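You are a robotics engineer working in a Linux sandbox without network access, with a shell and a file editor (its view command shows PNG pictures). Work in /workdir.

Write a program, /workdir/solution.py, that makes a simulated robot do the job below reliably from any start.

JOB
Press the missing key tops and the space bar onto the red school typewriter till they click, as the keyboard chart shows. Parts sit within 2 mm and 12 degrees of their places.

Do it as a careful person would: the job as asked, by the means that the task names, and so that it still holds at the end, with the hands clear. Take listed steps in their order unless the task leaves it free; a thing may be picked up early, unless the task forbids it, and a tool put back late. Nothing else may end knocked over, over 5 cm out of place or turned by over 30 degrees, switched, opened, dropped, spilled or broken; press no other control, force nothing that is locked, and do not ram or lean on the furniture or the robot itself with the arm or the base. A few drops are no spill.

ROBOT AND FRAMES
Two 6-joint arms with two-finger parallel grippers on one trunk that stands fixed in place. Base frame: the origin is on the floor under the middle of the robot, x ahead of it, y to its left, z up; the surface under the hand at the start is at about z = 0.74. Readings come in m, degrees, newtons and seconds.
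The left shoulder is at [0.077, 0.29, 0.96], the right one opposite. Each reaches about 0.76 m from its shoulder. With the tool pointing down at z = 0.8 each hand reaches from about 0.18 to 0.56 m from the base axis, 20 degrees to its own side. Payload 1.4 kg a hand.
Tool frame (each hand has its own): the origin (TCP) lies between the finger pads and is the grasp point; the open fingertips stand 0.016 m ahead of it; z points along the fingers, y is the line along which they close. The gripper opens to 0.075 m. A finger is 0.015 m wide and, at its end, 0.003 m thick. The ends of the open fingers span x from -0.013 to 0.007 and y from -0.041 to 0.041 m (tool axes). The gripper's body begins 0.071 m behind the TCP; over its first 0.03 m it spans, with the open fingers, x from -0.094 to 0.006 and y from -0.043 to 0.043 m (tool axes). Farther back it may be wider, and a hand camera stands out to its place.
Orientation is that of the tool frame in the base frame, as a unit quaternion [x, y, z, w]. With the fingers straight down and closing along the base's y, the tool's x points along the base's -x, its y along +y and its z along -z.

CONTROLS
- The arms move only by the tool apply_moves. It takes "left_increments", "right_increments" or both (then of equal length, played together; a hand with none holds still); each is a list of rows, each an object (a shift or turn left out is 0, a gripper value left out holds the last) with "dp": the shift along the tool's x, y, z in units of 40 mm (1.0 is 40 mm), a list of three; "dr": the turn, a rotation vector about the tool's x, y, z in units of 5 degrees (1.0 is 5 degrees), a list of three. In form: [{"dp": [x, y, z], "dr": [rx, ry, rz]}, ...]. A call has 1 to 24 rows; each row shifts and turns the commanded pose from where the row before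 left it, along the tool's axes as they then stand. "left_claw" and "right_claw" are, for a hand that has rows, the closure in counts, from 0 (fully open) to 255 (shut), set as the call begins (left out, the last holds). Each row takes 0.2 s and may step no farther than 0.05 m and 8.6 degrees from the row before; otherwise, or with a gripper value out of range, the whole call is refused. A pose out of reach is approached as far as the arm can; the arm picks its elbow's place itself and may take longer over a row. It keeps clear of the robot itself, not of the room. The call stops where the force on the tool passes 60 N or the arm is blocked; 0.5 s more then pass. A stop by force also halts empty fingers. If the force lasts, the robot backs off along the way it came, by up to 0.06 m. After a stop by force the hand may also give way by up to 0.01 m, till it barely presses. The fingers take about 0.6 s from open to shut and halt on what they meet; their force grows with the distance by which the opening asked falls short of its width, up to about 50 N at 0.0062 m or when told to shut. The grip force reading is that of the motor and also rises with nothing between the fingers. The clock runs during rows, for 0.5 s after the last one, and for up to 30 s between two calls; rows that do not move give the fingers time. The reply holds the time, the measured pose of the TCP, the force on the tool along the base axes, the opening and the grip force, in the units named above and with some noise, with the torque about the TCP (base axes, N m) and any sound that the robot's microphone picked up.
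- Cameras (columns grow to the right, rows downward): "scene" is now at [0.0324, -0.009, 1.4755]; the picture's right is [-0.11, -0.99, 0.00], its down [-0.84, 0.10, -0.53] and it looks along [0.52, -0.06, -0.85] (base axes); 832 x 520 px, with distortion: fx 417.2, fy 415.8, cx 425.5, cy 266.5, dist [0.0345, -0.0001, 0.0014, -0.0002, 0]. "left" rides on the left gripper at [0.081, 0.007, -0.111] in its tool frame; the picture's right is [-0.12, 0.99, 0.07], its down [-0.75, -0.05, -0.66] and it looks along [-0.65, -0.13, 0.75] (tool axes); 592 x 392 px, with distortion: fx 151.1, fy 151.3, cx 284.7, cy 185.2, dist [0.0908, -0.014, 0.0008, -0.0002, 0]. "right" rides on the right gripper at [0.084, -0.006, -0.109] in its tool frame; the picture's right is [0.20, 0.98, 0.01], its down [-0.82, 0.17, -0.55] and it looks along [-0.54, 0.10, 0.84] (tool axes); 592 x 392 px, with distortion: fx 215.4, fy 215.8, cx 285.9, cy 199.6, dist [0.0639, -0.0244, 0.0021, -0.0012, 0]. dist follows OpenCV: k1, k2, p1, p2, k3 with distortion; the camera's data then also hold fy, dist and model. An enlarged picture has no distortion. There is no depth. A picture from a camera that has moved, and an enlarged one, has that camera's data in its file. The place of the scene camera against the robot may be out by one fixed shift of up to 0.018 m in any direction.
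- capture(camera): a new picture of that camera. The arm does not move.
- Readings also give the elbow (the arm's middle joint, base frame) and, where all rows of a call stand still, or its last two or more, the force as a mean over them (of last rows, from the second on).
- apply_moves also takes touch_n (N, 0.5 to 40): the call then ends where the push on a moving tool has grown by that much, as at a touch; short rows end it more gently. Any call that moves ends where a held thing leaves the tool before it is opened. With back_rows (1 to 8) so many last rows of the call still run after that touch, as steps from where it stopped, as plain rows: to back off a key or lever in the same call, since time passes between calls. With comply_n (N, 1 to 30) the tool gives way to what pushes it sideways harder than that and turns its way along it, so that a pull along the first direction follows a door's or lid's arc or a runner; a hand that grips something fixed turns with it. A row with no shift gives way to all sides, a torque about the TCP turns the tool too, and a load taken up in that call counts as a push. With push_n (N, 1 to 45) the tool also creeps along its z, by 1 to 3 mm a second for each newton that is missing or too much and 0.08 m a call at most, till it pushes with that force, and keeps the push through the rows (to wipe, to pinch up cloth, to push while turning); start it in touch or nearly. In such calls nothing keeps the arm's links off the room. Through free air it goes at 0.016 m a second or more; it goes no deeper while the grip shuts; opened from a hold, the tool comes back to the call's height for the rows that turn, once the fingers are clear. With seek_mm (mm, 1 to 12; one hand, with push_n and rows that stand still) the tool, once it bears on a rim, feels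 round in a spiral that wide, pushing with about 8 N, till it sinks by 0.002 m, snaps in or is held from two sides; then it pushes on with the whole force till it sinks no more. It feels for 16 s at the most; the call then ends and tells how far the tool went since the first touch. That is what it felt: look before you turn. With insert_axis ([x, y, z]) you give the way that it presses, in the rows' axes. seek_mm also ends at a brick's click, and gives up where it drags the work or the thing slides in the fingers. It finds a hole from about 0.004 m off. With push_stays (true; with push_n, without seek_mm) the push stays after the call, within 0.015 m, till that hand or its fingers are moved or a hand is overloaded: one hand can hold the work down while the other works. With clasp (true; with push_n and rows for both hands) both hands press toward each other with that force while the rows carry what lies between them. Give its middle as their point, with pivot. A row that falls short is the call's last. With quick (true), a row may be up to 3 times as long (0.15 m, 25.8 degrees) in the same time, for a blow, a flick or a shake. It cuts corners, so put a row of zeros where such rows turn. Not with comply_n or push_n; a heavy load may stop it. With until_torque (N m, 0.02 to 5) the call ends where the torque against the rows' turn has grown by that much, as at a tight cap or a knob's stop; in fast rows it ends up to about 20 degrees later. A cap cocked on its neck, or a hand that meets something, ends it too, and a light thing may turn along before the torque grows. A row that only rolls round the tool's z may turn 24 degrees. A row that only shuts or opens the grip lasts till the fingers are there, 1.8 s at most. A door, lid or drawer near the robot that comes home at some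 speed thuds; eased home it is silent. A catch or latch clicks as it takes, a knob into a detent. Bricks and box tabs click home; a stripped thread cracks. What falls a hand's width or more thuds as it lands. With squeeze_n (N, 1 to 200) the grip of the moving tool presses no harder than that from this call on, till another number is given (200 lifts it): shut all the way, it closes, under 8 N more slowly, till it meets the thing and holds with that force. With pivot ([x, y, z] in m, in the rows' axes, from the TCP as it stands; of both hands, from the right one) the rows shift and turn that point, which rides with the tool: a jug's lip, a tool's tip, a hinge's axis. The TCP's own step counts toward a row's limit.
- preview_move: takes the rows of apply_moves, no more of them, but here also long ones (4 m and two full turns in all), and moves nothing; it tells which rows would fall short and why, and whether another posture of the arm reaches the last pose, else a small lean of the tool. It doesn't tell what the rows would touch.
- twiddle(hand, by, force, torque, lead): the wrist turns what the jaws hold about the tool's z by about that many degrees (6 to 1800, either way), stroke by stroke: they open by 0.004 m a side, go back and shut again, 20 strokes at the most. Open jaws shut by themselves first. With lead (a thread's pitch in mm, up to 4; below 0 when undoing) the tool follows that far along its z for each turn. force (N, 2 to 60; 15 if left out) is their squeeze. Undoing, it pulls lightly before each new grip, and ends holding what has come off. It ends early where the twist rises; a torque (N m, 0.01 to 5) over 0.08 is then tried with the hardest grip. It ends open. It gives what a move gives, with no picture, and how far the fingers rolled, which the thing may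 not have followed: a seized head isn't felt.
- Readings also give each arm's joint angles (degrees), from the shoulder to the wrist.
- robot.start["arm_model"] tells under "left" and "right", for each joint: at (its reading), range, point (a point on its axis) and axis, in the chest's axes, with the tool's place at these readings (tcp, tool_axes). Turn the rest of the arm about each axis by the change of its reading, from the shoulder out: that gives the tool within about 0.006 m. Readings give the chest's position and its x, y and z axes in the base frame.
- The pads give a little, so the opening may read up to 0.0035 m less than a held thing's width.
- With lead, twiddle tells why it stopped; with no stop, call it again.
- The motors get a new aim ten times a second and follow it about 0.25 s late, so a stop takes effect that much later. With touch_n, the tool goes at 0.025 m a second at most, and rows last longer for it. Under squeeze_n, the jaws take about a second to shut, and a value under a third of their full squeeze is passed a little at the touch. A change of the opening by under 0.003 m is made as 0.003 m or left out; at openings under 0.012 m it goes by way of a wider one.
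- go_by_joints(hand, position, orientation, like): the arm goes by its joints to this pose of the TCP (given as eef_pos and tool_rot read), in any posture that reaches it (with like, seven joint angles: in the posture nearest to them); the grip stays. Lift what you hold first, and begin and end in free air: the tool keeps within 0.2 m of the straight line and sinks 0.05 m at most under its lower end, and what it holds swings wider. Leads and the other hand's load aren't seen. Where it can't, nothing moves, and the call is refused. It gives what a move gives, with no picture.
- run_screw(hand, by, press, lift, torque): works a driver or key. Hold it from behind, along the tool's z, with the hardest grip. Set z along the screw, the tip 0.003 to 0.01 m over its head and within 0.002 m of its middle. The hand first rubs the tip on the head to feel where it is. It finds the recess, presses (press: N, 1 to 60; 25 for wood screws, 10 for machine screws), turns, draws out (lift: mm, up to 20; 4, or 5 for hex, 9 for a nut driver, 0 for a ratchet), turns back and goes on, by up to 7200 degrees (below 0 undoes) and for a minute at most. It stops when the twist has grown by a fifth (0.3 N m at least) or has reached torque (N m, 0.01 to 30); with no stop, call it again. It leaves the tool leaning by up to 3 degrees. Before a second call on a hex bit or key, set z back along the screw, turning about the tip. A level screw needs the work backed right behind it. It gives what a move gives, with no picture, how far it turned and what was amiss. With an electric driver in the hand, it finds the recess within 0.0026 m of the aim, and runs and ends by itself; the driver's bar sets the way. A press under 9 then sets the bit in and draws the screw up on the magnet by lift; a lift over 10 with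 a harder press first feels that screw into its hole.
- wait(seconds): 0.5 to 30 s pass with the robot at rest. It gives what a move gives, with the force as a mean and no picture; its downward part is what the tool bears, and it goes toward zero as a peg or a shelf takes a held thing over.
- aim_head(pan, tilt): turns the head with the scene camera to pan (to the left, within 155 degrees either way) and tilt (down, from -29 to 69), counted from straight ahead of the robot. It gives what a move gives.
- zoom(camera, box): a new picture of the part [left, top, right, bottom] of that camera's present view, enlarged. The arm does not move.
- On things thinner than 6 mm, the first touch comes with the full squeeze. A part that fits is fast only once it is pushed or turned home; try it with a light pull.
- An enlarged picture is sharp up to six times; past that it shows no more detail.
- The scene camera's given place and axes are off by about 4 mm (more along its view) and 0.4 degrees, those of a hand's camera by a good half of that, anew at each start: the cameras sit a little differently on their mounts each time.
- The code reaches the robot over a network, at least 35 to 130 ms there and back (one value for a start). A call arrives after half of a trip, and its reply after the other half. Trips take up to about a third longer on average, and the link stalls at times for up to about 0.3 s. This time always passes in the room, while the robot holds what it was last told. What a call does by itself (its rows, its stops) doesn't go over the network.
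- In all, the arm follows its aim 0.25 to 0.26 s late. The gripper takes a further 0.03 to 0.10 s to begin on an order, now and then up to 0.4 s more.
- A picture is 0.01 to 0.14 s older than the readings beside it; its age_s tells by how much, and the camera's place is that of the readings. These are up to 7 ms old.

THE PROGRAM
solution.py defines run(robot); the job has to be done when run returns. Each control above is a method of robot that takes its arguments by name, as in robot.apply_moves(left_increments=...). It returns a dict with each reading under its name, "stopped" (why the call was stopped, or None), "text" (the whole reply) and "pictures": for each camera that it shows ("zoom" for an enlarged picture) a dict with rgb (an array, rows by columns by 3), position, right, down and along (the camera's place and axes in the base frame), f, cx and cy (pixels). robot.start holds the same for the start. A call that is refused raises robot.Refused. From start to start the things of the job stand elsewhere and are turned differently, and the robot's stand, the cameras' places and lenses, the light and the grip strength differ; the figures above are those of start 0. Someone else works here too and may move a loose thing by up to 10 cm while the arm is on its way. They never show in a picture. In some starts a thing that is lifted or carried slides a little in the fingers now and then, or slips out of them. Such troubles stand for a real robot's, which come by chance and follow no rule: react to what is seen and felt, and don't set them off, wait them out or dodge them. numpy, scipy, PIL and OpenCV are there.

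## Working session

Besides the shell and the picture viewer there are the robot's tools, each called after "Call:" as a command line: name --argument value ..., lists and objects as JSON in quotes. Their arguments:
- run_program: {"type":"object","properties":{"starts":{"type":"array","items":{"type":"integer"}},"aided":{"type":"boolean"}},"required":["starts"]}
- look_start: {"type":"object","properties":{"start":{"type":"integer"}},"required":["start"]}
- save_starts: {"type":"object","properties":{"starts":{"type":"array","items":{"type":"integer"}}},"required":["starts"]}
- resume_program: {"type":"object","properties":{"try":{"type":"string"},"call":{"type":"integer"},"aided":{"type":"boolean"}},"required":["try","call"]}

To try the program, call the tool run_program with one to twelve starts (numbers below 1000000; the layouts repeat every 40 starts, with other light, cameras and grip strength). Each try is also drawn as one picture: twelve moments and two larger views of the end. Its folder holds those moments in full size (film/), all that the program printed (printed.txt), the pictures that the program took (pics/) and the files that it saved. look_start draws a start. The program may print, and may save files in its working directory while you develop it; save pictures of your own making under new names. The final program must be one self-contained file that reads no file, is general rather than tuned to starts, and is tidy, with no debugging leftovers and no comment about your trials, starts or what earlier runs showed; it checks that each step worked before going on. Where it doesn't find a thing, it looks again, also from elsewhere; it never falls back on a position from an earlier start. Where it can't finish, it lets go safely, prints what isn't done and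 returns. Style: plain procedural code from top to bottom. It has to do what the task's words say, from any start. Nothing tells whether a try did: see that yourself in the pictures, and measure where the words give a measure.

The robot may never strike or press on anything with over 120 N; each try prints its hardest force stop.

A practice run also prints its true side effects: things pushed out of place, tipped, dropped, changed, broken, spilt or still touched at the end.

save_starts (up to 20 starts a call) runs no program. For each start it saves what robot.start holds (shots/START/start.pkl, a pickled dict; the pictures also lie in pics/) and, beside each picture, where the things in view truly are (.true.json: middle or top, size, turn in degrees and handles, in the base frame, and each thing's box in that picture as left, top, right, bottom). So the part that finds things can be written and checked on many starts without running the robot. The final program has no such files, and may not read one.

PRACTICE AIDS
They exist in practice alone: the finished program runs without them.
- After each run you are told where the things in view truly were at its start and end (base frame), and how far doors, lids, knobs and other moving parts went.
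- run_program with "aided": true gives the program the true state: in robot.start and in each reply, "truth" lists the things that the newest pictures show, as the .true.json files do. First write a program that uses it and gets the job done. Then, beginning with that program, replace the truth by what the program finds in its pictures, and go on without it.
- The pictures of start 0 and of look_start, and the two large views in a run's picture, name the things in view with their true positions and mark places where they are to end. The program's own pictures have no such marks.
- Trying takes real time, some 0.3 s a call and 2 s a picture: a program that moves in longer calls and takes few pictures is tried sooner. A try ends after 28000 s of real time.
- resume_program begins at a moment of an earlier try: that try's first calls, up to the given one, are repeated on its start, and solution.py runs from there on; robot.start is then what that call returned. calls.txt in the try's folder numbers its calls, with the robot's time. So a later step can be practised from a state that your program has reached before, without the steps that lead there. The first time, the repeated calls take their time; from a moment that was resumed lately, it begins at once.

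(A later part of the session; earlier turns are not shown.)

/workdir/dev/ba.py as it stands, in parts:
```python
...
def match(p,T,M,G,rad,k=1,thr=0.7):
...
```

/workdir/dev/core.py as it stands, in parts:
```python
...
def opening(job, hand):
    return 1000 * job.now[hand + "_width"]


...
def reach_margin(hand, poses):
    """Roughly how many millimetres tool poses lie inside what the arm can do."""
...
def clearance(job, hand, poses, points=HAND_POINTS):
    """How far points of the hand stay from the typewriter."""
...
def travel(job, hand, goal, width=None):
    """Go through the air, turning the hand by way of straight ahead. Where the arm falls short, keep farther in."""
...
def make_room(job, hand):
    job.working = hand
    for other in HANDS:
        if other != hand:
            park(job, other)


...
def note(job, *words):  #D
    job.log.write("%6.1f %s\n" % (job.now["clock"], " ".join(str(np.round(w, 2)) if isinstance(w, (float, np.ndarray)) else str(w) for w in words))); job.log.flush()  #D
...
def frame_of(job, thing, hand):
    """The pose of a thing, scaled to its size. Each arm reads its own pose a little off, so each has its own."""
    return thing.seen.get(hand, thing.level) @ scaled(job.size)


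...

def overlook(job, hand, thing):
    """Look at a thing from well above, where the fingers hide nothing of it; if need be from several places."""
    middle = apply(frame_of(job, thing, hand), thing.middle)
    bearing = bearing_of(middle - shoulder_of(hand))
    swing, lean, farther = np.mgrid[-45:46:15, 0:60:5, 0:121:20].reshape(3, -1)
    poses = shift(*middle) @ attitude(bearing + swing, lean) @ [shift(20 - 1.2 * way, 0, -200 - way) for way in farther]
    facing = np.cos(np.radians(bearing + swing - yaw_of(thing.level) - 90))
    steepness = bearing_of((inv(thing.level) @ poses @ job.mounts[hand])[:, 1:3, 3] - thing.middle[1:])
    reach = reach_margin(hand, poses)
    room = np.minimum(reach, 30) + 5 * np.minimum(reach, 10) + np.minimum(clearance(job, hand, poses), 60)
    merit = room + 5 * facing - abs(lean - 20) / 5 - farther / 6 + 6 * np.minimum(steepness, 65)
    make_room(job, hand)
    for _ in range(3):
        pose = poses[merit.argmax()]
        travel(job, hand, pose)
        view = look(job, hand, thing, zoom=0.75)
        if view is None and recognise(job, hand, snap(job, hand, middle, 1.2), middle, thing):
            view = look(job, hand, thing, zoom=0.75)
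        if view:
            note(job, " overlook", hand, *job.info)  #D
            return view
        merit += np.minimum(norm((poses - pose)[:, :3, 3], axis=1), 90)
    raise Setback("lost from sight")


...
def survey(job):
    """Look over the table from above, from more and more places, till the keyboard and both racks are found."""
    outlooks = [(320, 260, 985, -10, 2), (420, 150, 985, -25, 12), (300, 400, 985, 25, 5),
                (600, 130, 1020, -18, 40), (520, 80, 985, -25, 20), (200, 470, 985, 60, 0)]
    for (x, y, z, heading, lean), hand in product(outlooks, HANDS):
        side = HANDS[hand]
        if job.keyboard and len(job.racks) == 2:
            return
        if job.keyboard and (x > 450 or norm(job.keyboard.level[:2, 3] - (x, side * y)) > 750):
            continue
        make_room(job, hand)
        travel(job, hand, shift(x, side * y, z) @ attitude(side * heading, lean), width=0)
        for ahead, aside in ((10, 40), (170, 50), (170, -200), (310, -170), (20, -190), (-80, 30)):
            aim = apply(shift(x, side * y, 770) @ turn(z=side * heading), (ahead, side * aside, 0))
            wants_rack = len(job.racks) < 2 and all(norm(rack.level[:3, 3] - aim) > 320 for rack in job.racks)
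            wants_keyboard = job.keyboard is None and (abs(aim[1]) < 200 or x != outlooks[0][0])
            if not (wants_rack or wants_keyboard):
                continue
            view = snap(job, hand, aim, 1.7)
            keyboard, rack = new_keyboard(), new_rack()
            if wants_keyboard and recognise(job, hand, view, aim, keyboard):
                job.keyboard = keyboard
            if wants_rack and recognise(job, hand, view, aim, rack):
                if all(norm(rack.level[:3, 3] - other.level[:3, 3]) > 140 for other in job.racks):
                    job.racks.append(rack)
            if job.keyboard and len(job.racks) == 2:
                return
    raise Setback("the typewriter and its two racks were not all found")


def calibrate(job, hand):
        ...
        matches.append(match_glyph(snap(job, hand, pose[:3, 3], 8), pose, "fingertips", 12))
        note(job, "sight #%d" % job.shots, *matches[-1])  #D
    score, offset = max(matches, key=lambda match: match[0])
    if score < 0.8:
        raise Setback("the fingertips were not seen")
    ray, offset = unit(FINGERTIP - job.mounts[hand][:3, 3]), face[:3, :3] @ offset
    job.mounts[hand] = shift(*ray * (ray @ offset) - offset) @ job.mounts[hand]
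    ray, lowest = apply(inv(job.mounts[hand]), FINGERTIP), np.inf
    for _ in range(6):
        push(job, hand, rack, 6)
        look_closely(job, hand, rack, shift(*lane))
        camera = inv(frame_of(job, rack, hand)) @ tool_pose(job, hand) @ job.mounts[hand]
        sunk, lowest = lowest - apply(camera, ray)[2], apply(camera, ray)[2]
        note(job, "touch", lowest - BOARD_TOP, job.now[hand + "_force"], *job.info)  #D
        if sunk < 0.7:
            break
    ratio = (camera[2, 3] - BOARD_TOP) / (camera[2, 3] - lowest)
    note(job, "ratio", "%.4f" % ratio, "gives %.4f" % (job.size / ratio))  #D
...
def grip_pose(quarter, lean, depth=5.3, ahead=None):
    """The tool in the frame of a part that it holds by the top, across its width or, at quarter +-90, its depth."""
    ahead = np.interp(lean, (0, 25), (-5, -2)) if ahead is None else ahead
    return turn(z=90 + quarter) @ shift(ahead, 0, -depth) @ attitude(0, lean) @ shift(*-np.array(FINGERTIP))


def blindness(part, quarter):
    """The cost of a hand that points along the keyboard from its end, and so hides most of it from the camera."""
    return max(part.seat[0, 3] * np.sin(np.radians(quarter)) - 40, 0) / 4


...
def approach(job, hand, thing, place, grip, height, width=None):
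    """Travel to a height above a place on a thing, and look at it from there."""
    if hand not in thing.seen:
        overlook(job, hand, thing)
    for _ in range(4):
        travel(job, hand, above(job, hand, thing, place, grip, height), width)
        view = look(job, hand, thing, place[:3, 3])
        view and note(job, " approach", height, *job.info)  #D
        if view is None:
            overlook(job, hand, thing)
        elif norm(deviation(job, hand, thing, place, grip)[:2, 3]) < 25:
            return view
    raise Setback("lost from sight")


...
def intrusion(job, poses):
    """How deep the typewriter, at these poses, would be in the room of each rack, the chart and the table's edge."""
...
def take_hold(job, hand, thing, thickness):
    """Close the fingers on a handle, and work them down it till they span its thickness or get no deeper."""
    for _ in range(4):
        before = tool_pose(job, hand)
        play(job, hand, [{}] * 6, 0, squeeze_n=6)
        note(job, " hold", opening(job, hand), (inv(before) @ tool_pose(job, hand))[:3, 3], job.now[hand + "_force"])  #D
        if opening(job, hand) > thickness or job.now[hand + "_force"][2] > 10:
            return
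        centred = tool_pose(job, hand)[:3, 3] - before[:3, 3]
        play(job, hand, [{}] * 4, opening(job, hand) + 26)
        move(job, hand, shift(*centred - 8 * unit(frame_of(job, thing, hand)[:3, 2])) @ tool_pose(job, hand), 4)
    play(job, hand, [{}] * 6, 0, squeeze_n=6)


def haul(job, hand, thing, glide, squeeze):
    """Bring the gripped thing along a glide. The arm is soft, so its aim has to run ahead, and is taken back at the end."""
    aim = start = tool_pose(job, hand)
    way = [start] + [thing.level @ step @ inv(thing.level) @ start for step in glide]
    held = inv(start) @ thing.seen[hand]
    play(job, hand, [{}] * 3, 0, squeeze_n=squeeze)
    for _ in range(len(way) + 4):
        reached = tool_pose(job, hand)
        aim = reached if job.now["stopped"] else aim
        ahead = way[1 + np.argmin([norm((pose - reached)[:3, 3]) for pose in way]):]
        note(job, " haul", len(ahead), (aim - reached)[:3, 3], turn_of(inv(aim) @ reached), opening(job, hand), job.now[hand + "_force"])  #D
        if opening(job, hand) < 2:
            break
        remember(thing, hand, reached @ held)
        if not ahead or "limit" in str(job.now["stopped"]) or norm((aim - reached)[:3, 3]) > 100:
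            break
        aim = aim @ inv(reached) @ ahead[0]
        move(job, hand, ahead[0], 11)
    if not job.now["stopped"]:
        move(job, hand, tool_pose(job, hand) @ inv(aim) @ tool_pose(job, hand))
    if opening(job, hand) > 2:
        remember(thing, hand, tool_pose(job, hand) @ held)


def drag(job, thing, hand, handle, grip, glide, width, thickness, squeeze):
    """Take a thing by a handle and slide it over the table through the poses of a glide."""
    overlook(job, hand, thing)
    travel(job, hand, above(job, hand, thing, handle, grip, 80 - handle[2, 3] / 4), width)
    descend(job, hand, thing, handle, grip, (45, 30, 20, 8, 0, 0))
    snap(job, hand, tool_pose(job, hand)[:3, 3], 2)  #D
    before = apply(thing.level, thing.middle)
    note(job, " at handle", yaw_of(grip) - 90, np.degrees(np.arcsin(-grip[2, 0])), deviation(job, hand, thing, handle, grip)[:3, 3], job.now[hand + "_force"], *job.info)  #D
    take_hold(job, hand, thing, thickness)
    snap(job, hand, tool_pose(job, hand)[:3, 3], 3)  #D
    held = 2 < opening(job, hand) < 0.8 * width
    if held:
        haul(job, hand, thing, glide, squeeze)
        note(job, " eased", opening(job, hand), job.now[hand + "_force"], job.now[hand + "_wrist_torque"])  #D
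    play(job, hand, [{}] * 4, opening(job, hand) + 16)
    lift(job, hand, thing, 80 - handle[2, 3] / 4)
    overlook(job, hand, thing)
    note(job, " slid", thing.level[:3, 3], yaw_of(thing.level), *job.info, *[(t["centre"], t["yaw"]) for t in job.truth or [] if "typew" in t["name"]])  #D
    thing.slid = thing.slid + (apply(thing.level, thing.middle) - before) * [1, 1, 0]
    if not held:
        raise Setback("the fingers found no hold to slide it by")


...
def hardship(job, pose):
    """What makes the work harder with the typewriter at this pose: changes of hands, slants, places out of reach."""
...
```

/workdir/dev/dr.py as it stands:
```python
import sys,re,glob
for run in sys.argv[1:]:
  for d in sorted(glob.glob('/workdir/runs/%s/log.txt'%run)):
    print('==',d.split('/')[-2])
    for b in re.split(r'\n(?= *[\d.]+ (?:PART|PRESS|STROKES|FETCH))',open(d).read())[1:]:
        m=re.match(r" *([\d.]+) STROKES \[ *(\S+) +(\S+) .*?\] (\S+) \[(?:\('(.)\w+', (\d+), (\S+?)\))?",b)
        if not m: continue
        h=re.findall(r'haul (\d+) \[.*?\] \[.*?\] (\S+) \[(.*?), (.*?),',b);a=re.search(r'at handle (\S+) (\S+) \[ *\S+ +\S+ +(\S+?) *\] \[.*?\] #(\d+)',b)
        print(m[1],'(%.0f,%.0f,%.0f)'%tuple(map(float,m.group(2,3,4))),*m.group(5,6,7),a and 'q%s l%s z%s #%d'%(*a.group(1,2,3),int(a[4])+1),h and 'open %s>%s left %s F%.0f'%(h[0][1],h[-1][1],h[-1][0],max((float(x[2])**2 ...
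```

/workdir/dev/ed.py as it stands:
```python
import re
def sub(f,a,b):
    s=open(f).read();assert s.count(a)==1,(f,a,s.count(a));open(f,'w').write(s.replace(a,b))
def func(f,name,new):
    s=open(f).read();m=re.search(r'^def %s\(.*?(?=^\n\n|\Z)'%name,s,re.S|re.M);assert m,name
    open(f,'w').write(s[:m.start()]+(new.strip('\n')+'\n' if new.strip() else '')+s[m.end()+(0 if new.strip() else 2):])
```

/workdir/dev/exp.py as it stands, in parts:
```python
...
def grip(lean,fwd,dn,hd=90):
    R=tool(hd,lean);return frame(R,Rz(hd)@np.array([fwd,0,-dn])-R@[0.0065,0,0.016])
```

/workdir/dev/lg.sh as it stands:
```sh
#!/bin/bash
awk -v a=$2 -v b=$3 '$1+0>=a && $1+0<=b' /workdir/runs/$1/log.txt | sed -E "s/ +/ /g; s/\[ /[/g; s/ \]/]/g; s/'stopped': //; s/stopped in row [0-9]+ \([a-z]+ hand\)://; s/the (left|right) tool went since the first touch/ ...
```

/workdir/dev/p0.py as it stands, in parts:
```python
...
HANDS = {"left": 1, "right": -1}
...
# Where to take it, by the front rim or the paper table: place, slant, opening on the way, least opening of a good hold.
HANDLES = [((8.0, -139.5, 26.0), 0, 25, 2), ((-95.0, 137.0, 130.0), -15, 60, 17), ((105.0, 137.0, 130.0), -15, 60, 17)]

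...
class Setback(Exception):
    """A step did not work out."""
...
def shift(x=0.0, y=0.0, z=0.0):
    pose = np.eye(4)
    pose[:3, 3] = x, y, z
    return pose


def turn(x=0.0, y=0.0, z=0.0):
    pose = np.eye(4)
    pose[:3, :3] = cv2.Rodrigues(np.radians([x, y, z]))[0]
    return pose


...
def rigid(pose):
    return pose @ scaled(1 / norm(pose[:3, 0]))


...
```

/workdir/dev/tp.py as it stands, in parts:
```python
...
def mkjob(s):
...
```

View /workdir/tmp/a.png

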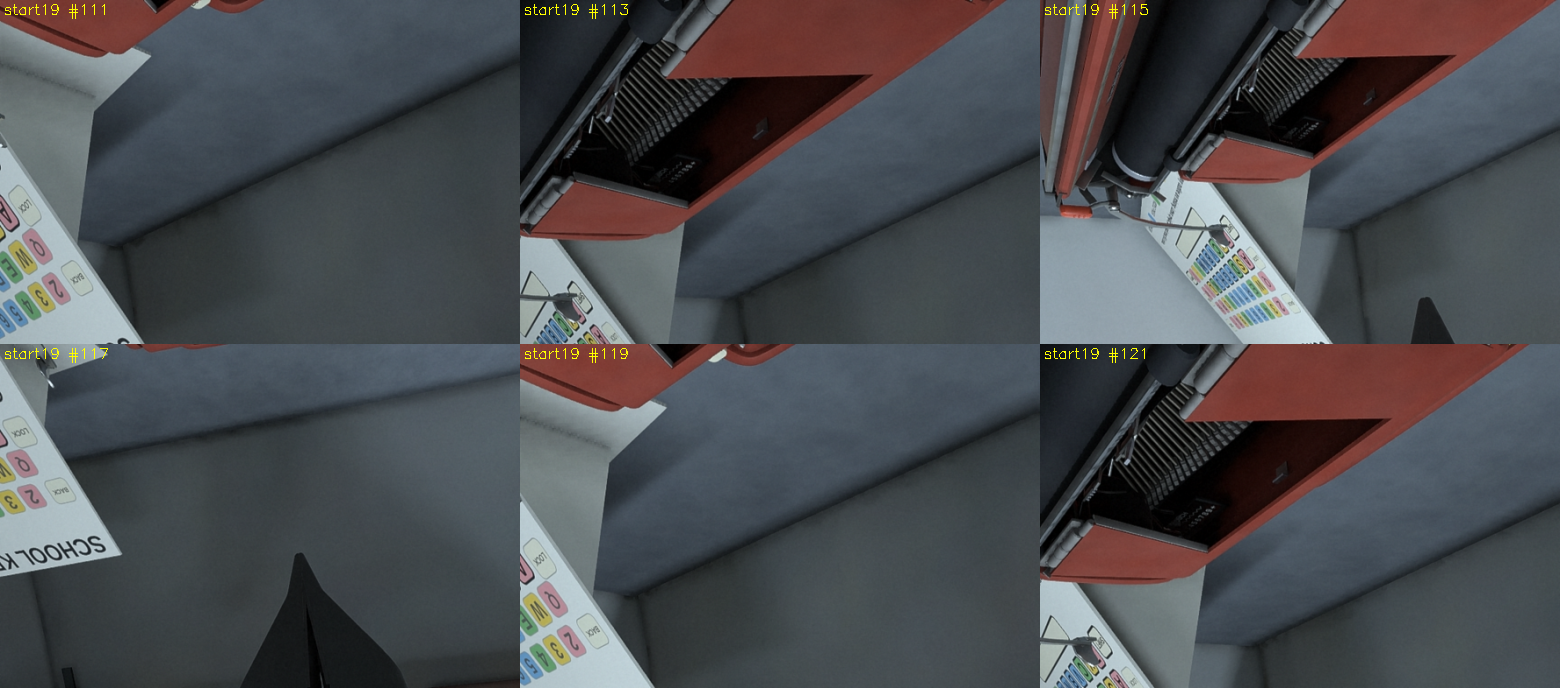

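```bash
cd /workdir/dev && cat > e30.py <<'E'
from ed import *
sub('p0.py','((-95.0, 137.0, 130.0), -15, 60, 17), ((105.0, 137.0, 130.0), -15, 60, 17)','((-90.0, 137.0, 124.0), -8, 60, 27), ((100.0, 137.0, 124.0), -8, 60, 27)')
sub('p6.py','''    for _ in range(4):
        before = tool_pose''','''    for _ in range(6):
        before = tool_pose''')
sub('p6.py','opening(job, hand) + 26)','opening(job, hand) / 2 + 27)')
sub('p6.py','held = inv(start) @ thing.seen[hand]','held = inv(start) @ frame_of(job, thing, hand)')
sub('p6.py','''def drag(job, thing, hand,''','''def keep_in_sight(job, hand, thing):
    """Keys that face away from one hand may still show to the other."""
    for looker in sorted(HANDS, key=lambda looker: looker != hand):
        with suppress(Setback):
            return overlook(job, looker, thing)
        thing.seen.pop(looker, None)
    raise Setback("lost from sight")


def drag(job, thing, hand,''')
sub('p6.py','''    overlook(job, hand, thing)
    travel(''','''    keep_in_sight(job, hand, thing)
    make_room(job, hand)
    travel(''')
sub('p6.py','''    overlook(job, hand, thing)
    note(job, " slid"''','''    keep_in_sight(job, hand, thing)
    note(job, " slid"''')
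sub('p3.py','(20, -190), (-80, 30)):','(20, -190), (-80, 30), (0, 190)):')
E
python3 e30.py && python3 build.py && python3 - <<'E'
from tp import *
import core
def gf(part):
    grips = [(8 + abs(lean - 10) / 3 + blindness(part, quarter), grip_pose(quarter, lean))
             for quarter in (90, -90) for lean in range(-25, 36, 5)]
    if part.name == "space bar":
        return grips + [(cost + 18, shift(-32 * grip[1, 1]) @ grip) for cost, grip in grips]
    return grips + [(abs(lean - 28) * 0.8, grip_pose(0, lean)) for lean in range(24, 41, 4)]
core.grips_for=gf
job=mkjob(17)
for p in job.parts:
    if p.on is job.racks[1]:
        o=[]
        for q,l in ((90,-5),(90,-10),(90,-15),(90,-20),(90,-25),(-90,20),(-90,30)):
            g=grip_pose(q,l);P=rigid(frame_of(job,p.on,'left')@p.place)@g
            o.append('q%d/%d:%d,%d,%d'%(q,l,reach_margin('left',P),reach_margin('left',shift(z=30)@P),clearance(job,'left',P)))
        print(p.name[:2],*o)
for x,y,yaw in ((369,444,0),(369,444,-44),(369,444,-60),(369,444,-75),(326,372,-44),(326,372,-70),(350,480,-44),(350,480,-70),(400,520,-44)):
    P=shift(x,y,740)@turn(z=yaw);print(x,y,yaw,round(hardship(job,P)),intrusion(job,P))
E
```

```text
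N q90/-5:39,46,12 q90/-10:56,60,13 q90/-15:74,74,23 q90/-20:89,78,35 q90/-25:80,69,47 q-90/20:-51,-51,31 q-90/30:-63,-63,49
V q90/-5:12,46,82 q90/-10:29,60,83 q90/-15:47,72,83 q90/-20:65,70,95 q90/-25:70,59,102 q-90/20:-94,-94,75 q-90/30:-100,-100,93
Z q90/-5:-44,-23,52 q90/-10:-32,-25,53 q90/-15:-21,-21,59 q90/-20:-10,-10,66 q90/-25:0,0,73 q-90/20:-76,-76,31 q-90/30:-87,-87,32
SH q90/-5:-10,44,37 q90/-10:6,60,38 q90/-15:24,72,38 q90/-20:42,80,50 q90/-25:61,70,57 q-90/20:-67,-67,31 q-90/30:-78,-78,49
L q90/-5:62,62,57 q90/-10:79,79,58 q90/-15:90,78,68 q90/-20:79,68,80 q90/-25:68,58,92 q-90/20:-77,-77,76 q-90/30:-85,-85,94
K q90/-5:-13,40,-7 q90/-10:0,48,-5 q90/-15:12,54,0 q90/-20:21,71,5 q90/-25:38,80,12 q-90/20:-34,-34,-13 q-90/30:-51,-51,4
G q90/-5:-19,5,34 q90/-10:-11,17,34 q90/-15:4,28,35 q90/-20:21,39,36 q90/-25:29,49,37 q-90/20:-53,-53,1 q-90/30:-67,-67,8
D q90/-5:-13,28,78 q90/-10:0,40,79 q90/-15:12,51,80 q90/-20:21,58,81 q90/-25:29,62,82 q-90/20:-87,-87,46 q-90/30:-95,-95,53
S q90/-5:109,96,48 q90/-10:98,86,58 q90/-15:87,76,68 q90/-20:76,66,80 q90/-25:65,55,92 q-90/20:-62,-62,74 q-90/30:-72,-72,95
369 444 0 392 [0. 0. 0. 0.]
369 444 -44 402 [ 0.    0.   20.02  0.  ]
369 444 -60 397 [ 0.    0.   52.53  0.  ]
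369 444 -75 409 [ 0.    0.   14.54  0.  ]
326 372 -44 2061 [ 0.    0.   38.94  0.  ]
326 372 -70 3005 [0. 0. 0. 0.]
350 480 -44 397 [0.   1.85 0.   0.  ]
350 480 -70 413 [ 0.    0.   26.99  0.  ]
400 520 -44 390 [0. 0. 0. 0.]
```

Call:
run_program --starts '[19,59,99,33,73,107]' --aided true

```text
start 19: the program ran to its end; ended at 433 s after 362 calls; force stops 0; side effects: none; picture: runs/034_start19/film.png
truly, at the start (base frame, m): red school typewriter middle [0.685, -0.008, 0.818], turned 69.0 degrees; space bar middle [0.421, -0.38, 0.765], turned 89.0 degrees; letter a key top middle [0.298, -0.378, 0.764], turned -91.0 degrees; letter s key top middle [0.483, 0.231, 0.764], turned -102.0 degrees; letter d key top middle [0.393, 0.202, 0.764], turned -102.0 degrees; letter f key top middle [0.338, -0.425, 0.764], turned -91.0 degrees; letter g key top middle [0.423, 0.148, 0.764], turned -102.0 degrees; letter h key top middle [0.297, -0.424, 0.764], turned -91.0 degrees; letter j key top middle [0.339, -0.378, 0.764], turned -91.0 degrees; letter k key top middle [0.463, 0.139, 0.764], turned -102.0 degrees; letter l key top middle [0.443, 0.239, 0.764], turned -102.0 degrees; letter z key top middle [0.383, 0.156, 0.764], turned -102.0 degrees; letter x key top middle [0.38, -0.379, 0.764], turned -91.0 degrees; letter c key top middle [0.34, -0.332, 0.764], turned -91.0 degrees; letter v key top middle [0.403, 0.248, 0.764], turned -102.0 degrees; letter b key top middle [0.381, -0.332, 0.764], turned -91.0 degrees
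truly, at the end (base frame, m): red school typewriter middle [0.532, -0.127, 0.818], turned -123.0 degrees; space bar middle [0.421, -0.38, 0.765], turned 89.0 degrees; letter a key top middle [0.298, -0.378, 0.764], turned -91.0 degrees; letter s key top middle [0.483, 0.231, 0.764], turned -102.0 degrees; letter d key top middle [0.393, 0.202, 0.764], turned -102.0 degrees; letter f key top middle [0.338, -0.425, 0.764], turned -91.0 degrees; letter g key top middle [0.423, 0.148, 0.764], turned -102.0 degrees; letter h key top middle [0.297, -0.424, 0.764], turned -91.0 degrees; letter j key top middle [0.339, -0.378, 0.764], turned -91.0 degrees; letter k key top middle [0.463, 0.139, 0.764], turned -102.0 degrees; letter l key top middle [0.443, 0.239, 0.764], turned -102.0 degrees; letter z key top middle [0.383, 0.156, 0.764], turned -102.0 degrees; letter x key top middle [0.38, -0.379, 0.764], turned -91.0 degrees; letter c key top middle [0.34, -0.332, 0.764], turned -91.0 degrees; letter v key top middle [0.403, 0.248, 0.764], turned -102.0 degrees; letter b key top middle [0.381, -0.332, 0.764], turned -91.0 degrees
None

start 59: the program ran to its end; ended at 632 s after 529 calls; force stops 0; side effects: none; picture: runs/034_start59/film.png
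truly, at the start (base frame, m): red school typewriter middle [0.685, -0.008, 0.818], turned 69.0 degrees; space bar middle [0.421, -0.38, 0.765], turned 89.0 degrees; letter a key top middle [0.298, -0.378, 0.764], turned -91.0 degrees; letter s key top middle [0.483, 0.231, 0.764], turned -102.0 degrees; letter d key top middle [0.393, 0.202, 0.764], turned -102.0 degrees; letter f key top middle [0.338, -0.425, 0.764], turned -91.0 degrees; letter g key top middle [0.423, 0.148, 0.764], turned -102.0 degrees; letter h key top middle [0.297, -0.424, 0.764], turned -91.0 degrees; letter j key top middle [0.339, -0.378, 0.764], turned -91.0 degrees; letter k key top middle [0.463, 0.139, 0.764], turned -102.0 degrees; letter l key top middle [0.443, 0.239, 0.764], turned -102.0 degrees; letter z key top middle [0.383, 0.156, 0.764], turned -102.0 degrees; letter x key top middle [0.38, -0.379, 0.764], turned -91.0 degrees; letter c key top middle [0.34, -0.332, 0.764], turned -91.0 degrees; letter v key top middle [0.403, 0.248, 0.764], turned -102.0 degrees; letter b key top middle [0.381, -0.332, 0.764], turned -91.0 degrees
truly, at the end (base frame, m): red school typewriter middle [0.629, -0.066, 0.818], turned 115.0 degrees; space bar middle [0.421, -0.38, 0.765], turned 89.0 degrees; letter a key top middle [0.298, -0.378, 0.764], turned -91.0 degrees; letter s key top middle [0.483, 0.231, 0.764], turned -102.0 degrees; letter d key top middle [0.393, 0.202, 0.764], turned -102.0 degrees; letter f key top middle [0.338, -0.425, 0.764], turned -91.0 degrees; letter g key top middle [0.423, 0.148, 0.764], turned -102.0 degrees; letter h key top middle [0.297, -0.424, 0.764], turned -91.0 degrees; letter j key top middle [0.339, -0.378, 0.764], turned -91.0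 degrees; letter k key top middle [0.463, 0.139, 0.764], turned -102.0 degrees; letter l key top middle [0.443, 0.239, 0.764], turned -102.0 degrees; letter z key top middle [0.383, 0.156, 0.764], turned -102.0 degrees; letter x key top middle [0.38, -0.379, 0.764], turned -91.0 degrees; letter c key top middle [0.34, -0.332, 0.764], turned -91.0 degrees; letter v key top middle [0.403, 0.248, 0.764], turned -102.0 degrees; letter b key top middle [0.381, -0.332, 0.764], turned -91.0 degrees
None

start 99: the program ran to its end; ended at 988 s after 789 calls; force stops 0; side effects: none; picture: runs/034_start99/film.png
truly, at the start (base frame, m): red school typewriter middle [0.685, -0.008, 0.818], turned 69.0 degrees; space bar middle [0.421, -0.38, 0.765], turned 89.0 degrees; letter a key top middle [0.298, -0.378, 0.764], turned -91.0 degrees; letter s key top middle [0.483, 0.231, 0.764], turned -102.0 degrees; letter d key top middle [0.393, 0.202, 0.764], turned -102.0 degrees; letter f key top middle [0.338, -0.425, 0.764], turned -91.0 degrees; letter g key top middle [0.423, 0.148, 0.764], turned -102.0 degrees; letter h key top middle [0.297, -0.424, 0.764], turned -91.0 degrees; letter j key top middle [0.339, -0.378, 0.764], turned -91.0 degrees; letter k key top middle [0.463, 0.139, 0.764], turned -102.0 degrees; letter l key top middle [0.443, 0.239, 0.764], turned -102.0 degrees; letter z key top middle [0.383, 0.156, 0.764], turned -102.0 degrees; letter x key top middle [0.38, -0.379, 0.764], turned -91.0 degrees; letter c key top middle [0.34, -0.332, 0.764], turned -91.0 degrees; letter v key top middle [0.403, 0.248, 0.764], turned -102.0 degrees; letter b key top middle [0.381, -0.332, 0.764], turned -91.0 degrees
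truly, at the end (base frame, m): red school typewriter middle [0.68, -0.036, 0.818], turned 85.0 degrees; space bar middle [0.421, -0.38, 0.765], turned 89.0 degrees; letter a key top middle [0.298, -0.378, 0.764], turned -91.0 degrees; letter s key top middle [0.483, 0.231, 0.764], turned -102.0 degrees; letter d key top middle [0.393, 0.202, 0.764], turned -102.0 degrees; letter f key top middle [0.338, -0.425, 0.764], turned -91.0 degrees; letter g key top middle [0.423, 0.148, 0.764], turned -102.0 degrees; letter h key top middle [0.297, -0.424, 0.764], turned -91.0 degrees; letter j key top middle [0.339, -0.378, 0.764], turned -91.0 degrees; letter k key top middle [0.463, 0.139, 0.764], turned -102.0 degrees; letter l key top middle [0.443, 0.239, 0.764], turned -102.0 degrees; letter z key top middle [0.383, 0.156, 0.764], turned -102.0 degrees; letter x key top middle [0.38, -0.379, 0.764], turned -91.0 degrees; letter c key top middle [0.34, -0.332, 0.764], turned -91.0 degrees; letter v key top middle [0.403, 0.248, 0.764], turned -102.0 degrees; letter b key top middle [0.381, -0.332, 0.764], turned -91.0 degrees
None

start 33: the program ran to its end; ended at 319 s after 290 calls; force stops 0; side effects: none; picture: runs/034_start33/film.png
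truly, at the start (base frame, m): red school typewriter middle [0.608, 0.033, 0.809], turned 103.0 degrees; space bar middle [0.428, -0.315, 0.756], turned -89.0 degrees; letter a key top middle [0.305, -0.318, 0.755], turned -89.0 degrees; letter s key top middle [0.37, 0.325, 0.755], turned -89.0 degrees; letter d key top middle [0.289, 0.276, 0.755], turned -89.0 degrees; letter f key top middle [0.347, -0.364, 0.755], turned -89.0 degrees; letter g key top middle [0.331, 0.23, 0.755], turned -89.0 degrees; letter h key top middle [0.306, -0.365, 0.755], turned -89.0 degrees; letter j key top middle [0.346, -0.317, 0.755], turned -89.0 degrees; letter k key top middle [0.372, 0.231, 0.755], turned -89.0 degrees; letter l key top middle [0.329, 0.324, 0.755], turned -89.0 degrees; letter z key top middle [0.29, 0.229, 0.755], turned -89.0 degrees; letter x key top middle [0.387, -0.316, 0.755], turned -89.0 degrees; letter c key top middle [0.345, -0.27, 0.755], turned -89.0 degrees; letter v key top middle [0.288, 0.323, 0.755], turned -89.0 degrees; letter b key top middle [0.386, -0.269, 0.755], turned -89.0 degrees
truly, at the end (base frame, m): red school typewriter middle [0.369, 0.004, 0.809], turned 178.0 degrees; space bar middle [0.428, -0.315, 0.756], turned -89.0 degrees; letter a key top middle [0.305, -0.318, 0.755], turned -89.0 degrees; letter s key top middle [0.37, 0.325, 0.755], turned -89.0 degrees; letter d key top middle [0.289, 0.276, 0.755], turned -89.0 degrees; letter f key top middle [0.347, -0.364, 0.755], turned -89.0 degrees; letter g key top middle [0.331, 0.23, 0.755], turned -89.0 degrees; letter h key top middle [0.306, -0.365, 0.755], turned -89.0 degrees; letter j key top middle [0.346, -0.317, 0.755], turned -89.0 degrees; letter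 k key top middle [0.372, 0.231, 0.755], turned -89.0 degrees; letter l key top middle [0.329, 0.324, 0.755], turned -89.0 degrees; letter z key top middle [0.29, 0.229, 0.755], turned -89.0 degrees; letter x key top middle [0.387, -0.316, 0.755], turned -89.0 degrees; letter c key top middle [0.345, -0.27, 0.755], turned -89.0 degrees; letter v key top middle [0.288, 0.323, 0.755], turned -89.0 degrees; letter b key top middle [0.386, -0.269, 0.755], turned -89.0 degrees
None

start 73: the program ran to its end; ended at 872 s after 697 calls; force stops 0; side effects: none; picture: runs/034_start73/film.png
truly, at the start (base frame, m): red school typewriter middle [0.608, 0.033, 0.809], turned 103.0 degrees; space bar middle [0.428, -0.315, 0.756], turned -89.0 degrees; letter a key top middle [0.305, -0.318, 0.755], turned -89.0 degrees; letter s key top middle [0.37, 0.325, 0.755], turned -89.0 degrees; letter d key top middle [0.289, 0.276, 0.755], turned -89.0 degrees; letter f key top middle [0.347, -0.364, 0.755], turned -89.0 degrees; letter g key top middle [0.331, 0.23, 0.755], turned -89.0 degrees; letter h key top middle [0.306, -0.365, 0.755], turned -89.0 degrees; letter j key top middle [0.346, -0.317, 0.755], turned -89.0 degrees; letter k key top middle [0.372, 0.231, 0.755], turned -89.0 degrees; letter l key top middle [0.329, 0.324, 0.755], turned -89.0 degrees; letter z key top middle [0.29, 0.229, 0.755], turned -89.0 degrees; letter x key top middle [0.387, -0.316, 0.755], turned -89.0 degrees; letter c key top middle [0.345, -0.27, 0.755], turned -89.0 degrees; letter v key top middle [0.288, 0.323, 0.755], turned -89.0 degrees; letter b key top middle [0.386, -0.269, 0.755], turned -89.0 degrees
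truly, at the end (base frame, m): red school typewriter middle [0.561, 0.039, 0.809], turned 119.0 degrees; space bar middle [0.428, -0.315, 0.756], turned -89.0 degrees; letter a key top middle [0.305, -0.318, 0.755], turned -89.0 degrees; letter s key top middle [0.37, 0.325, 0.755], turned -89.0 degrees; letter d key top middle [0.289, 0.276, 0.755], turned -89.0 degrees; letter f key top middle [0.347, -0.364, 0.755], turned -89.0 degrees; letter g key top middle [0.331, 0.23, 0.755], turned -89.0 degrees; letter h key top middle [0.306, -0.365, 0.755], turned -89.0 degrees; letter j key top middle [0.346, -0.317, 0.755], turned -89.0 degrees; letter k key top middle [0.372, 0.231, 0.755], turned -89.0 degrees; letter l key top middle [0.329, 0.324, 0.755], turned -89.0 degrees; letter z key top middle [0.29, 0.229, 0.755], turned -89.0 degrees; letter x key top middle [0.387, -0.316, 0.755], turned -89.0 degrees; letter c key top middle [0.345, -0.27, 0.755], turned -89.0 degrees; letter v key top middle [0.288, 0.323, 0.755], turned -89.0 degrees; letter b key top middle [0.386, -0.269, 0.755], turned -89.0 degrees
None

start 107: the program ran to its end; ended at 979 s after 688 calls; force stops 0; side effects: none; picture: runs/034_start107/film.png
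truly, at the start (base frame, m): red school typewriter middle [0.668, 0.001, 0.809], turned -179.0 degrees; space bar middle [0.574, -0.316, 0.756], turned 87.0 degrees; letter a key top middle [0.452, -0.31, 0.755], turned -93.0 degrees; letter s key top middle [0.536, 0.303, 0.755], turned -100.0 degrees; letter d key top middle [0.448, 0.271, 0.755], turned -100.0 degrees; letter f key top middle [0.49, -0.358, 0.755], turned -93.0 degrees; letter g key top middle [0.48, 0.218, 0.755], turned -100.0 degrees; letter h key top middle [0.449, -0.356, 0.755], turned -93.0 degrees; letter j key top middle [0.493, -0.312, 0.755], turned -93.0 degrees; letter k key top middle [0.52, 0.211, 0.755], turned -100.0 degrees; letter l key top middle [0.496, 0.31, 0.755], turned -100.0 degrees; letter z key top middle [0.44, 0.225, 0.755], turned -100.0 degrees; letter x key top middle [0.533, -0.314, 0.755], turned -93.0 degrees; letter c key top middle [0.495, -0.265, 0.755], turned -93.0 degrees; letter v key top middle [0.456, 0.317, 0.755], turned -100.0 degrees; letter b key top middle [0.536, -0.268, 0.755], turned -93.0 degrees
truly, at the end (base frame, m): red school typewriter middle [0.603, -0.015, 0.809], turned -143.0 degrees; space bar middle [0.574, -0.316, 0.756], turned 87.0 degrees; letter a key top middle [0.452, -0.31, 0.755], turned -93.0 degrees; letter d key top middle [0.448, 0.271, 0.755], turned -100.0 degrees; letter f key top middle [0.49, -0.358, 0.755], turned -93.0 degrees; letter g key top middle [0.48, 0.218, 0.755], turned -100.0 degrees; letter h key top middle [0.449, -0.356, 0.755], turned -93.0 degrees; letter j key top middle [0.493, -0.312, 0.755], turned -93.0 degrees; letter z key top middle [0.44, 0.225, 0.755], turned -100.0 degrees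; letter x key top middle [0.533, -0.314, 0.755], turned -93.0 degrees; letter c key top middle [0.495, -0.265, 0.755], turned -93.0 degrees; letter b key top middle [0.536, -0.268, 0.755], turned -93.0 degrees; letter m key top middle [0.454, -0.263, 0.755], turned -93.0 degrees; shift key top middle [0.531, -0.361, 0.755], turned -93.0 degrees; key top rack middle [0.504, -0.313, 0.744], turned -93.0 degrees; key top rack middle [0.485, 0.264, 0.744], turned -100.0 degrees
None
```

```bash
cd /workdir && python3 dev/dr.py '034_*' | cut -c1-120
```

```text
== 034_start107
68.6 (648,-4,-179) l 6 26 q90.0 l30.0 z2.33 #75 open 9.6>9.9 left 0 F15 
111.2 (597,-12,-154) r 5 21 q90.0 l50.0 z0.04 #85 open 30.6>25.5 left 2 F38 
181.4 (601,-27,-156) r 4 16 q90.0 l50.0 z-0.87 #95 open 31.2>26.8 left 0 F32 
246.4 (600,-29,-154) r 4 16 q90.0 l50.0 z-0.75 #105 open 31.1>26.3 left 0 F33 
311.2 (600,-30,-152) r 4 17 q90.0 l50.0 z0. #115 open 30.8>26.9 left 2 F36 
386.4 (598,-32,-151) r 4 17 q90.0 l50.0 z-1.5 #125 open 25.9>24.8 left 1 F37 
452.1 (598,-32,-150) r 4 17 q90.0 l50.0 z-1.25 #135 open 26.3>25.5 left 2 F41 
518.9 (598,-33,-150) r 4 17 q90.0 l50.0 z-1.72 #145 open 30.2>25.3 left 1 F40 
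589.5 (598,-34,-149) r 4 17 q90.0 l50.0 z-0.24 #155 open 25.9>24.8 left 2 F34 
656.6 (598,-35,-149) r 4 16 q90.0 l50.0 z-1.37 #165 open 26.2>25.6 left 0 F38 
722.2 (599,-34,-148) r 4 17 q90.0 l50.0 z0.02 #175 open 30.7>25.9 left 1 F40 
789.3 (597,-36,-147) r 4 17 q90.0 l50.0 z-0.97 #185 open 25.4>24.8 left 2 F37 
863.2 (598,-36,-147) r 4 17 q90.0 l50.0 z-1.43 #195 open 30.8>26.1 left 1 F35 
929.4 (596,-39,-145) r 2 7 q90.0 l40.0 z-0.82 #205 open 28.4>27.8 left 0 F29 
== 034_start19
88.7 (683,-2,68) r 7 24 q-90.0 l30.0 z-2.61 #95 open 27.0>22.3 left 0 F10 
149.2 (626,-69,88) l 8 27 q90.0 l20.0 z-0.1 #114 open 27.9>20.8 left 0 F12 
224.2 (543,-42,116) r 5 19 q90.0 l20.0 z-0.22 #124 open 31.0>29.1 left 0 F12 
288.3 (579,-24,137) r 10 42 q90.0 l20.0 z-0.7 #134 open 27.3>23.6 left 0 F9 
343.3 (620,-74,174) l 10 43 q90.0 l40.0 z-2.01 #147 open 9.6>9.9 left 0 F8 
391.2 (534,-76,-145) r 5 19 q90.0 l20.0 z0.03 #157 open 9.6>9.9 left 0 F7 
429.4 (517,-143,-125) None None None None [] 
== 034_start33
72.1 (609,35,105) l 8 20 q90.0 l20.0 z-0.11 #83 open 31.2>21.0 left 6 F20 
130.6 (585,44,113) l 6 15 q90.0 l20.0 z-0.48 #93 open 31.1>21.0 left 3 F24 
184.0 (557,49,122) l 10 33 q90.0 l20.0 z0.05 #103 open 27.6>19.8 left 5 F24 
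235.6 (501,38,142) l 5 6 q90.0 l20.0 z-2.49 #113 open 9.8>9.8 left 0 F17 
273.6 (438,-25,149) l 8 34 q90.0 l20.0 z-0.55 #123 open 9.8>10.6 left 0 F10 
310.4 (367,4,180) None None None None [] 
== 034_start59
90.4 (678,-4,68) r 8 32 q-90.0 l30.0 z1.26 #91 open 27.7>22.6 left 1 F26 lost from sight
179.2 (646,-64,100) l 5 19 None [] lost from sight
205.8 (646,-64,100) l 5 19 None [] lost from sight
238.9 (646,-64,100) l 5 19 None [] lost from sight
272.2 (646,-64,100) l 5 19 None [] lost from sight
306.1 (646,-64,100) l 5 19 None [] lost from sight
340.4 (646,-64,100) l 5 19 None [] lost from sight
374.8 (646,-64,100) l 5 19 None [] lost from sight
408.8 (646,-64,100) l 5 19 None [] lost from sight
442.6 (646,-64,100) l 5 19 None [] lost from sight
476.1 (646,-64,100) l 5 19 None [] lost from sight
510.1 (646,-64,100) l 5 19 None [] lost from sight
543.1 (646,-64,100) l 5 19 None [] lost from sight
576.2 (646,-64,100) l 5 19 q90.0 l30.0 z2.74 #333 open 26.9>20.6 left 0 F20 
== 034_start73
78.6 (610,32,105) l 6 9 q90.0 l20.0 z0.13 #87 open 27.3>17.5 left 5 F19 
137.4 (603,43,105) l 4 13 q90.0 l20.0 z-0.2 #100 open 31.3>21.3 left 3 F28 
192.3 (604,43,106) l 9 23 q90.0 l20.0 z-0.7 #110 open 31.1>20.8 left 8 F26 
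244.3 (598,47,109) l 4 6 q90.0 l20.0 z-0.23 #120 open 31.3>21.1 left 3 F28 
295.4 (596,49,110) l 10 33 q90.0 l20.0 z-1.75 #133 open 30.8>21.3 left 9 F28 
345.5 (591,50,112) l 10 33 q90.0 l20.0 z0.03 #143 open 31.3>20.8 left 9 F30 
404.3 (588,52,114) l 10 33 q90.0 l20.0 z0.03 #153 open 31.1>21.1 left 9 F27 
465.6 (587,55,115) l 9 30 q90.0 l20.0 z-0.52 #163 open 31.3>21.3 left 8 F28 
525.9 (582,53,116) l 10 33 q90.0 l20.0 z1.29 #173 open 30.8>21.1 left 9 F28 
579.7 (581,55,118) l 10 33 q90.0 l20.0 z1.25 #183 open 30.2>20.8 left 9 F26 
635.3 (573,58,120) l 10 33 q90.0 l20.0 z0.71 #193 open 27.8>20.0 left 9 F26 
690.0 (567,58,123) l 10 33 q90.0 l20.0 z-0.53 #203 open 31.3>21.3 left 9 F24 
747.5 (562,62,125) l 9 30 q90.0 l20.0 z1.48 #216 open 31.3>21.6 left 8 F22 
800.1 (564,60,125) r 4 -13 q90.0 l20.0 z-0.06 #235 open 26.7>21.9 left 3 F18 
== 034_start99
86.5 (678,-4,68) r 8 32 q-90.0 l30.0 z-0.45 #102 open 27.2>21.4 left 7 F28 
151.4 (672,0,69) r 8 32 q-90.0 l20.0 z-0.58 #112 open 26.2>24.3 left 6 F27 
210.8 (674,-6,71) r 8 32 q-90.0 l20.0 z-2.55 #122 open 26.2>20.2 left 5 F28 
275.9 (667,-29,82) l 7 29 q90.0 l40.0 z0.64 #141 open 29.8>21.4 left 6 F24 
370.1 (669,-28,82) l 9 38 q90.0 l40.0 z1.63 #169 open 29.1>21.1 left 8 F23 
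465.2 (668,-28,82) l 4 17 q90.0 l40.0 z0.35 #197 open 28.8>22.7 left 1 F26 
555.5 (668,-27,83) l 4 17 q90.0 l30.0 z0.32 #225 open 27.2>21.8 left 1 F25 
649.1 (669,-28,83) l 7 29 q90.0 l40.0 z-0.01 #256 open 28.5>21.4 left 6 F26 
734.6 (666,-27,83) l 7 29 q90.0 l30.0 z0.17 #284 open 30.1>21.8 left 5 F24 lost from sight
832.2 (684,-31,96) l 10 33 None [] lost from sight
862.1 (684,-31,96) l 10 33 None [] lost from sight
891.9 (684,-31,96) l 10 33 None [] lost from sight
922.4 (684,-31,96) l 10 33 None [] lost from sight
953.0 (684,-31,96) l 10 33 None [] lost from sight
```

```bash
cd /workdir && dev/lg.sh 034_start73 404 465 130 | grep  "haul\|eased"; echo; dev/lg.sh 034_start107 246 311 130 | grep  "haul\|eased"; echo; dev/lg.sh 034_start99 100 150 130 | grep  "haul\|eased"; echo;  dev/lg.sh 034_start59 140 206 130 | grep -v "LOST\|haul"
```

```text
 438.4 haul 10 [-0.1 -0.2 0.] [-0.02 -0. -0.09] 31.1 [0.5, 0.4, 0.9]
 439.9 haul 10 [-12. -8.42 -1.51] [-3.32 0.57 2.22] 30.0 [5.0, 4.4, -0.2]
 441.4 haul 10 [-22.71 -14.97 -4.51] [-7.15 1.09 2.85] 28.1 [7.4, 4.9, 0.3]
 442.4 haul 10 [-32.33 -21.36 -6.09] [-10.18 1.09 3.21] 28.1 [8.4, 7.7, 1.5]
 443.4 haul 9 [-40.74 -26.41 -7.36] [-12.86 1.44 3.64] 27.8 [12.4, 11.6, 3.9]
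 445.1 haul 9 [-60.98 -35.25 -10.47] [-18.15 0.63 6.11] 22.4 [16.1, 13.0, 3.9]
 446.8 haul 9 [-77.58 -40.62 -12.78] [-23.1 -0.35 7.52] 21.6 [18.8, 19.1, 11.0]
 448.1 haul 9 [0. 0. 0.] [-0. -0. -0.] 21.6 [-1.3, 1.7, 5.1]
 449.2 haul 9 [-20.73 -9.68 -11.4] [-5.83 -0.46 1.64] 21.3 [3.2, 6.3, 11.0]
 450.4 haul 9 [-39.8 -18.37 -18.92] [-11.31 -0.82 3.41] 21.1 [7.1, 10.8, 21.0]
 451.6 haul 9 [-55.49 -27.37 -19.53] [-16.1 -0.92 5.17] 21.3 [10.0, 15.2, 25.9]
 452.6 haul 9 [-69.13 -34.53 -19.13] [-20.43 -0.93 6.83] 21.3 [13.1, 19.6, 24.3]
 453.9 haul 9 [0. 0. 0.] [-0. 0. 0.] 21.3 [-1.9, 1.2, 12.4]
 455.1 haul 9 [-20.23 -9.48 -10.8] [-6.27 -0.6 1.86] 21.1 [0.4, 7.1, 17.3]
 456.3 haul 9 [-38.5 -18.69 -15.68] [-11.5 -0.31 3.71] 21.1 [4.1, 12.1, 25.2]
 459.2 eased 21.3 [-3.1, 4.5, 16.5] [0.13, -0.11, 0.03]

 294.4 haul 4 [0.1 0.2 0.3] [0.05 -0.02 0.1] 31.1 [-15.1, -1.2, 16.4]
 295.9 haul 3 [7.17 0.6 2.3] [-0.6 1.51 0.48] 27.4 [-16.2, -6.1, 20.5]
 297.1 haul 3 [29.41 3.49 9.83] [-3.15 6.83 4.19] 27.8 [-26.4, -16.1, 29.2]
 298.2 haul 2 [37.38 -0.61 16.73] [-5.39 8.06 5.74] 27.9 [-28.5, -16.5, 29.2]
 299.4 haul 1 [44.28 -7.35 21.76] [-7.46 8.29 7.56] 26.9 [-27.0, -11.8, 23.7]
 301.1 haul 1 [55.88 -11.96 25.19] [-10.58 9.47 10.01] 26.2 [-28.3, -10.5, 23.0]
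 302.1 haul 0 [63.99 -17.67 27.51] [-13.25 10.19 11.98] 26.3 [-29.3, -10.3, 26.3]
 304.2 eased 26.1 [-8.0, -2.5, 12.4] [-0.13, -0.05, -0.32]

 129.7 haul 8 [0.1 0. -0.1] [-0. 0. -0.] 27.2 [0.6, -1.0, 3.3]
 131.2 haul 8 [-3.39 -12.43 -2.9] [0.06 -3.39 0.19] 25.0 [0.1, 5.7, 2.1]
 132.1 haul 8 [-6.53 -23.29 -5.03] [-0.16 -5.87 -0.3] 25.0 [0.9, 9.7, -2.4]
 133.1 haul 7 [-9.34 -32.09 -6.88] [-0.19 -8.45 -0.81] 24.6 [3.1, 15.0, -1.1]
 134.3 haul 7 [-11.19 -51.91 -10.04] [-0.62 -12.6 -1.44] 24.3 [1.5, 19.9, -0.5]
 135.8 haul 7 [-12.81 -66.75 -15.06] [-1.86 -16.59 -2.9] 23.4 [0.5, 22.4, 4.1]
 136.8 haul 7 [-15.85 -80.56 -19.42] [-3.03 -20.63 -4.01] 23.0 [-0.8, 27.5, 6.4]
 137.7 haul 7 [-19.17 -93.26 -21.96] [-3.86 -24.56 -4.78] 23.0 [-2.8, 26.2, 12.2]
 139.2 haul 7 [0. 0. 0.] [-0. -0. 0.] 22.1 [-4.1, 2.3, 7.0]
 140.4 haul 7 [-0.61 -20.47 -11.8] [-1.17 -5.06 -0.44] 21.8 [-6.8, 9.0, 7.7]
 141.5 haul 7 [-1.7 -38.58 -19.56] [-2.16 -9.67 -0.63] 21.8 [-6.5, 14.8, 16.0]
 143.0 haul 7 [-3.35 -54.98 -24.94] [-2.89 -13.95 -0.65] 21.4 [-11.4, 17.1, 18.4]
 144.0 haul 7 [-5.05 -68.95 -27.46] [-3.51 -17.56 -0.61] 21.4 [-9.5, 21.7, 19.1]
 145.5 eased 20.5 [-4.4, -0.3, 10.4] [0.04, -0.38, -0.24]

 151.1 ! {' the arm was blocked; '}
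 153.3 eased 22.4 [1.1, 1.1, 7.5] [0.25, -0.37, -0.17]
 160.6 spot #94 spot_keyboard 0.64
 163.4 spot #97 spot_keyboard 0.62
 165.9 spot #100 spot_keyboard 0.64
 174.4 spot #103 spot_keyboard 0.67
 176.6 spot #106 spot_keyboard 0.67
 179.2 spot #109 spot_keyboard 0.67
 179.2 SETBACK lost from sight
 179.2 STROKES [646.11 -64.39 754.59] 100.41 [('left', 5, 19), ('left', 7, 18), ('left', 8, 34), ('right', 6, 24), ('right', 5, 21
 187.6 spot #112 spot_keyboard 0.68
 189.8 spot #115 spot_keyboard 0.67
 192.4 spot #118 spot_keyboard 0.66
 200.7 spot #121 spot_keyboard 0.63
 203.4 spot #124 spot_keyboard 0.63
 205.8 spot #127 spot_keyboard 0.65
 205.8 SETBACK lost from sight
 205.8 STROKES [646.11 -64.39 754.59] 100.41 [('left', 5, 19), ('left', 7, 18), ('left', 8, 34), ('right', 6, 24), ('right', 5, 21
```

```bash
cd /workdir && cat > dev/t23.py <<'E'
import sys,re,glob,numpy as np
for run in sys.argv[1:]:
  for d in sorted(glob.glob('/workdir/runs/%s/log.txt'%run)):
    out=[]
    for b in re.split(r'\n(?= *[\d.]+ (?:PART|PRESS|STROKES|FETCH))',open(d).read())[1:]:
        m=re.match(r" *([\d.]+) STROKES \[ *(\S+) +(\S+) .*?\] (\S+) \[\(",b)
        a=re.search(r'at handle (\S+) (\S+)',b);s=re.search(r'slid \[ *(\S+) +(\S+) .*?\] (\S+)',b)
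        h=np.array(re.findall(r'haul (\d+) \[.*?\] \[.*?\] (\S+) \[(.*?), (.*?), (.*?)\]',b),float)
        if not(m and a and s and len(h)>3): continue
        moved=np.hypot(float(s[1])-float(m[2]),float(s[2])-float(m[3]))+2*abs((float(s[3])-float(m[4])+180)%360-180)
        if moved<50: continue
        yaw=np.radians(float(m[4])+((float(s[3])-float(m[4])+180)%360-180)/2)
        F=np.median(h[3:,2:],axis=0);R=np.array([[np.cos(yaw),np.sin(yaw)],[-np.sin(yaw),np.cos(yaw)]]);f=R@F[:2]
        L=np.array((3,-150) if h[0,1]<11 and h[-1,1]>9 else (95,127) if float(a[1])>0 else (-95,127))
        mw=np.hypot(np.hypot(*f),(L[0]*f[1]-L[1]*f[0])/133)
        out.append('%s F%.0f z%.0f mw%.0f'%('rim' if L[1]<0 else 'PT',np.hypot(*f),F[2],mw))
    if out: print(d.split('/')[-2],' | '.join(out))
E
python3 dev/t23.py '02[4-9]_*' '03*'
```

```text
027_start43 rim F9 z-4 mw13 | rim F9 z-8 mw11
027_start55 rim F12 z-14 mw12
027_start56 rim F6 z-2 mw7 | rim F5 z-7 mw8
027_start60 PT F19 z-9 mw25
027_start64 rim F6 z-1 mw6
027_start67 rim F8 z-0 mw12
027_start77 rim F11 z-7 mw11
030_start107 rim F11 z-12 mw17 | rim F15 z-9 mw19
030_start33 PT F15 z22 mw19 | PT F14 z8 mw17 | PT F13 z11 mw19 | rim F3 z-8 mw4
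030_start96 rim F9 z-2 mw10 | rim F4 z-3 mw4 | rim F4 z0 mw5
033_start107 rim F10 z-10 mw14
033_start113 PT F10 z2 mw11 | PT F14 z7 mw17 | PT F12 z6 mw18 | PT F5 z-6 mw7 | PT F7 z-5 mw7 | rim F6 z-0 mw8 | rim F7 z-0 mw8
033_start3 PT F15 z-0 mw20 | rim F13 z-3 mw14
033_start33 PT F13 z6 mw17 | rim F17 z-7 mw17 | rim F7 z-6 mw10 | PT F14 z11 mw18 | PT F13 z8 mw19
033_start67 PT F15 z-2 mw21 | rim F12 z-0 mw14 | rim F11 z-1 mw14 | rim F7 z-2 mw7
034_start107 rim F12 z-4 mw18
034_start19 PT F9 z4 mw10 | PT F10 z14 mw11 | PT F10 z10 mw10 | PT F6 z8 mw10 | rim F4 z-1 mw6 | rim F5 z-4 mw6
034_start33 PT F13 z15 mw18 | rim F14 z-2 mw14 | rim F6 z-5 mw9
```

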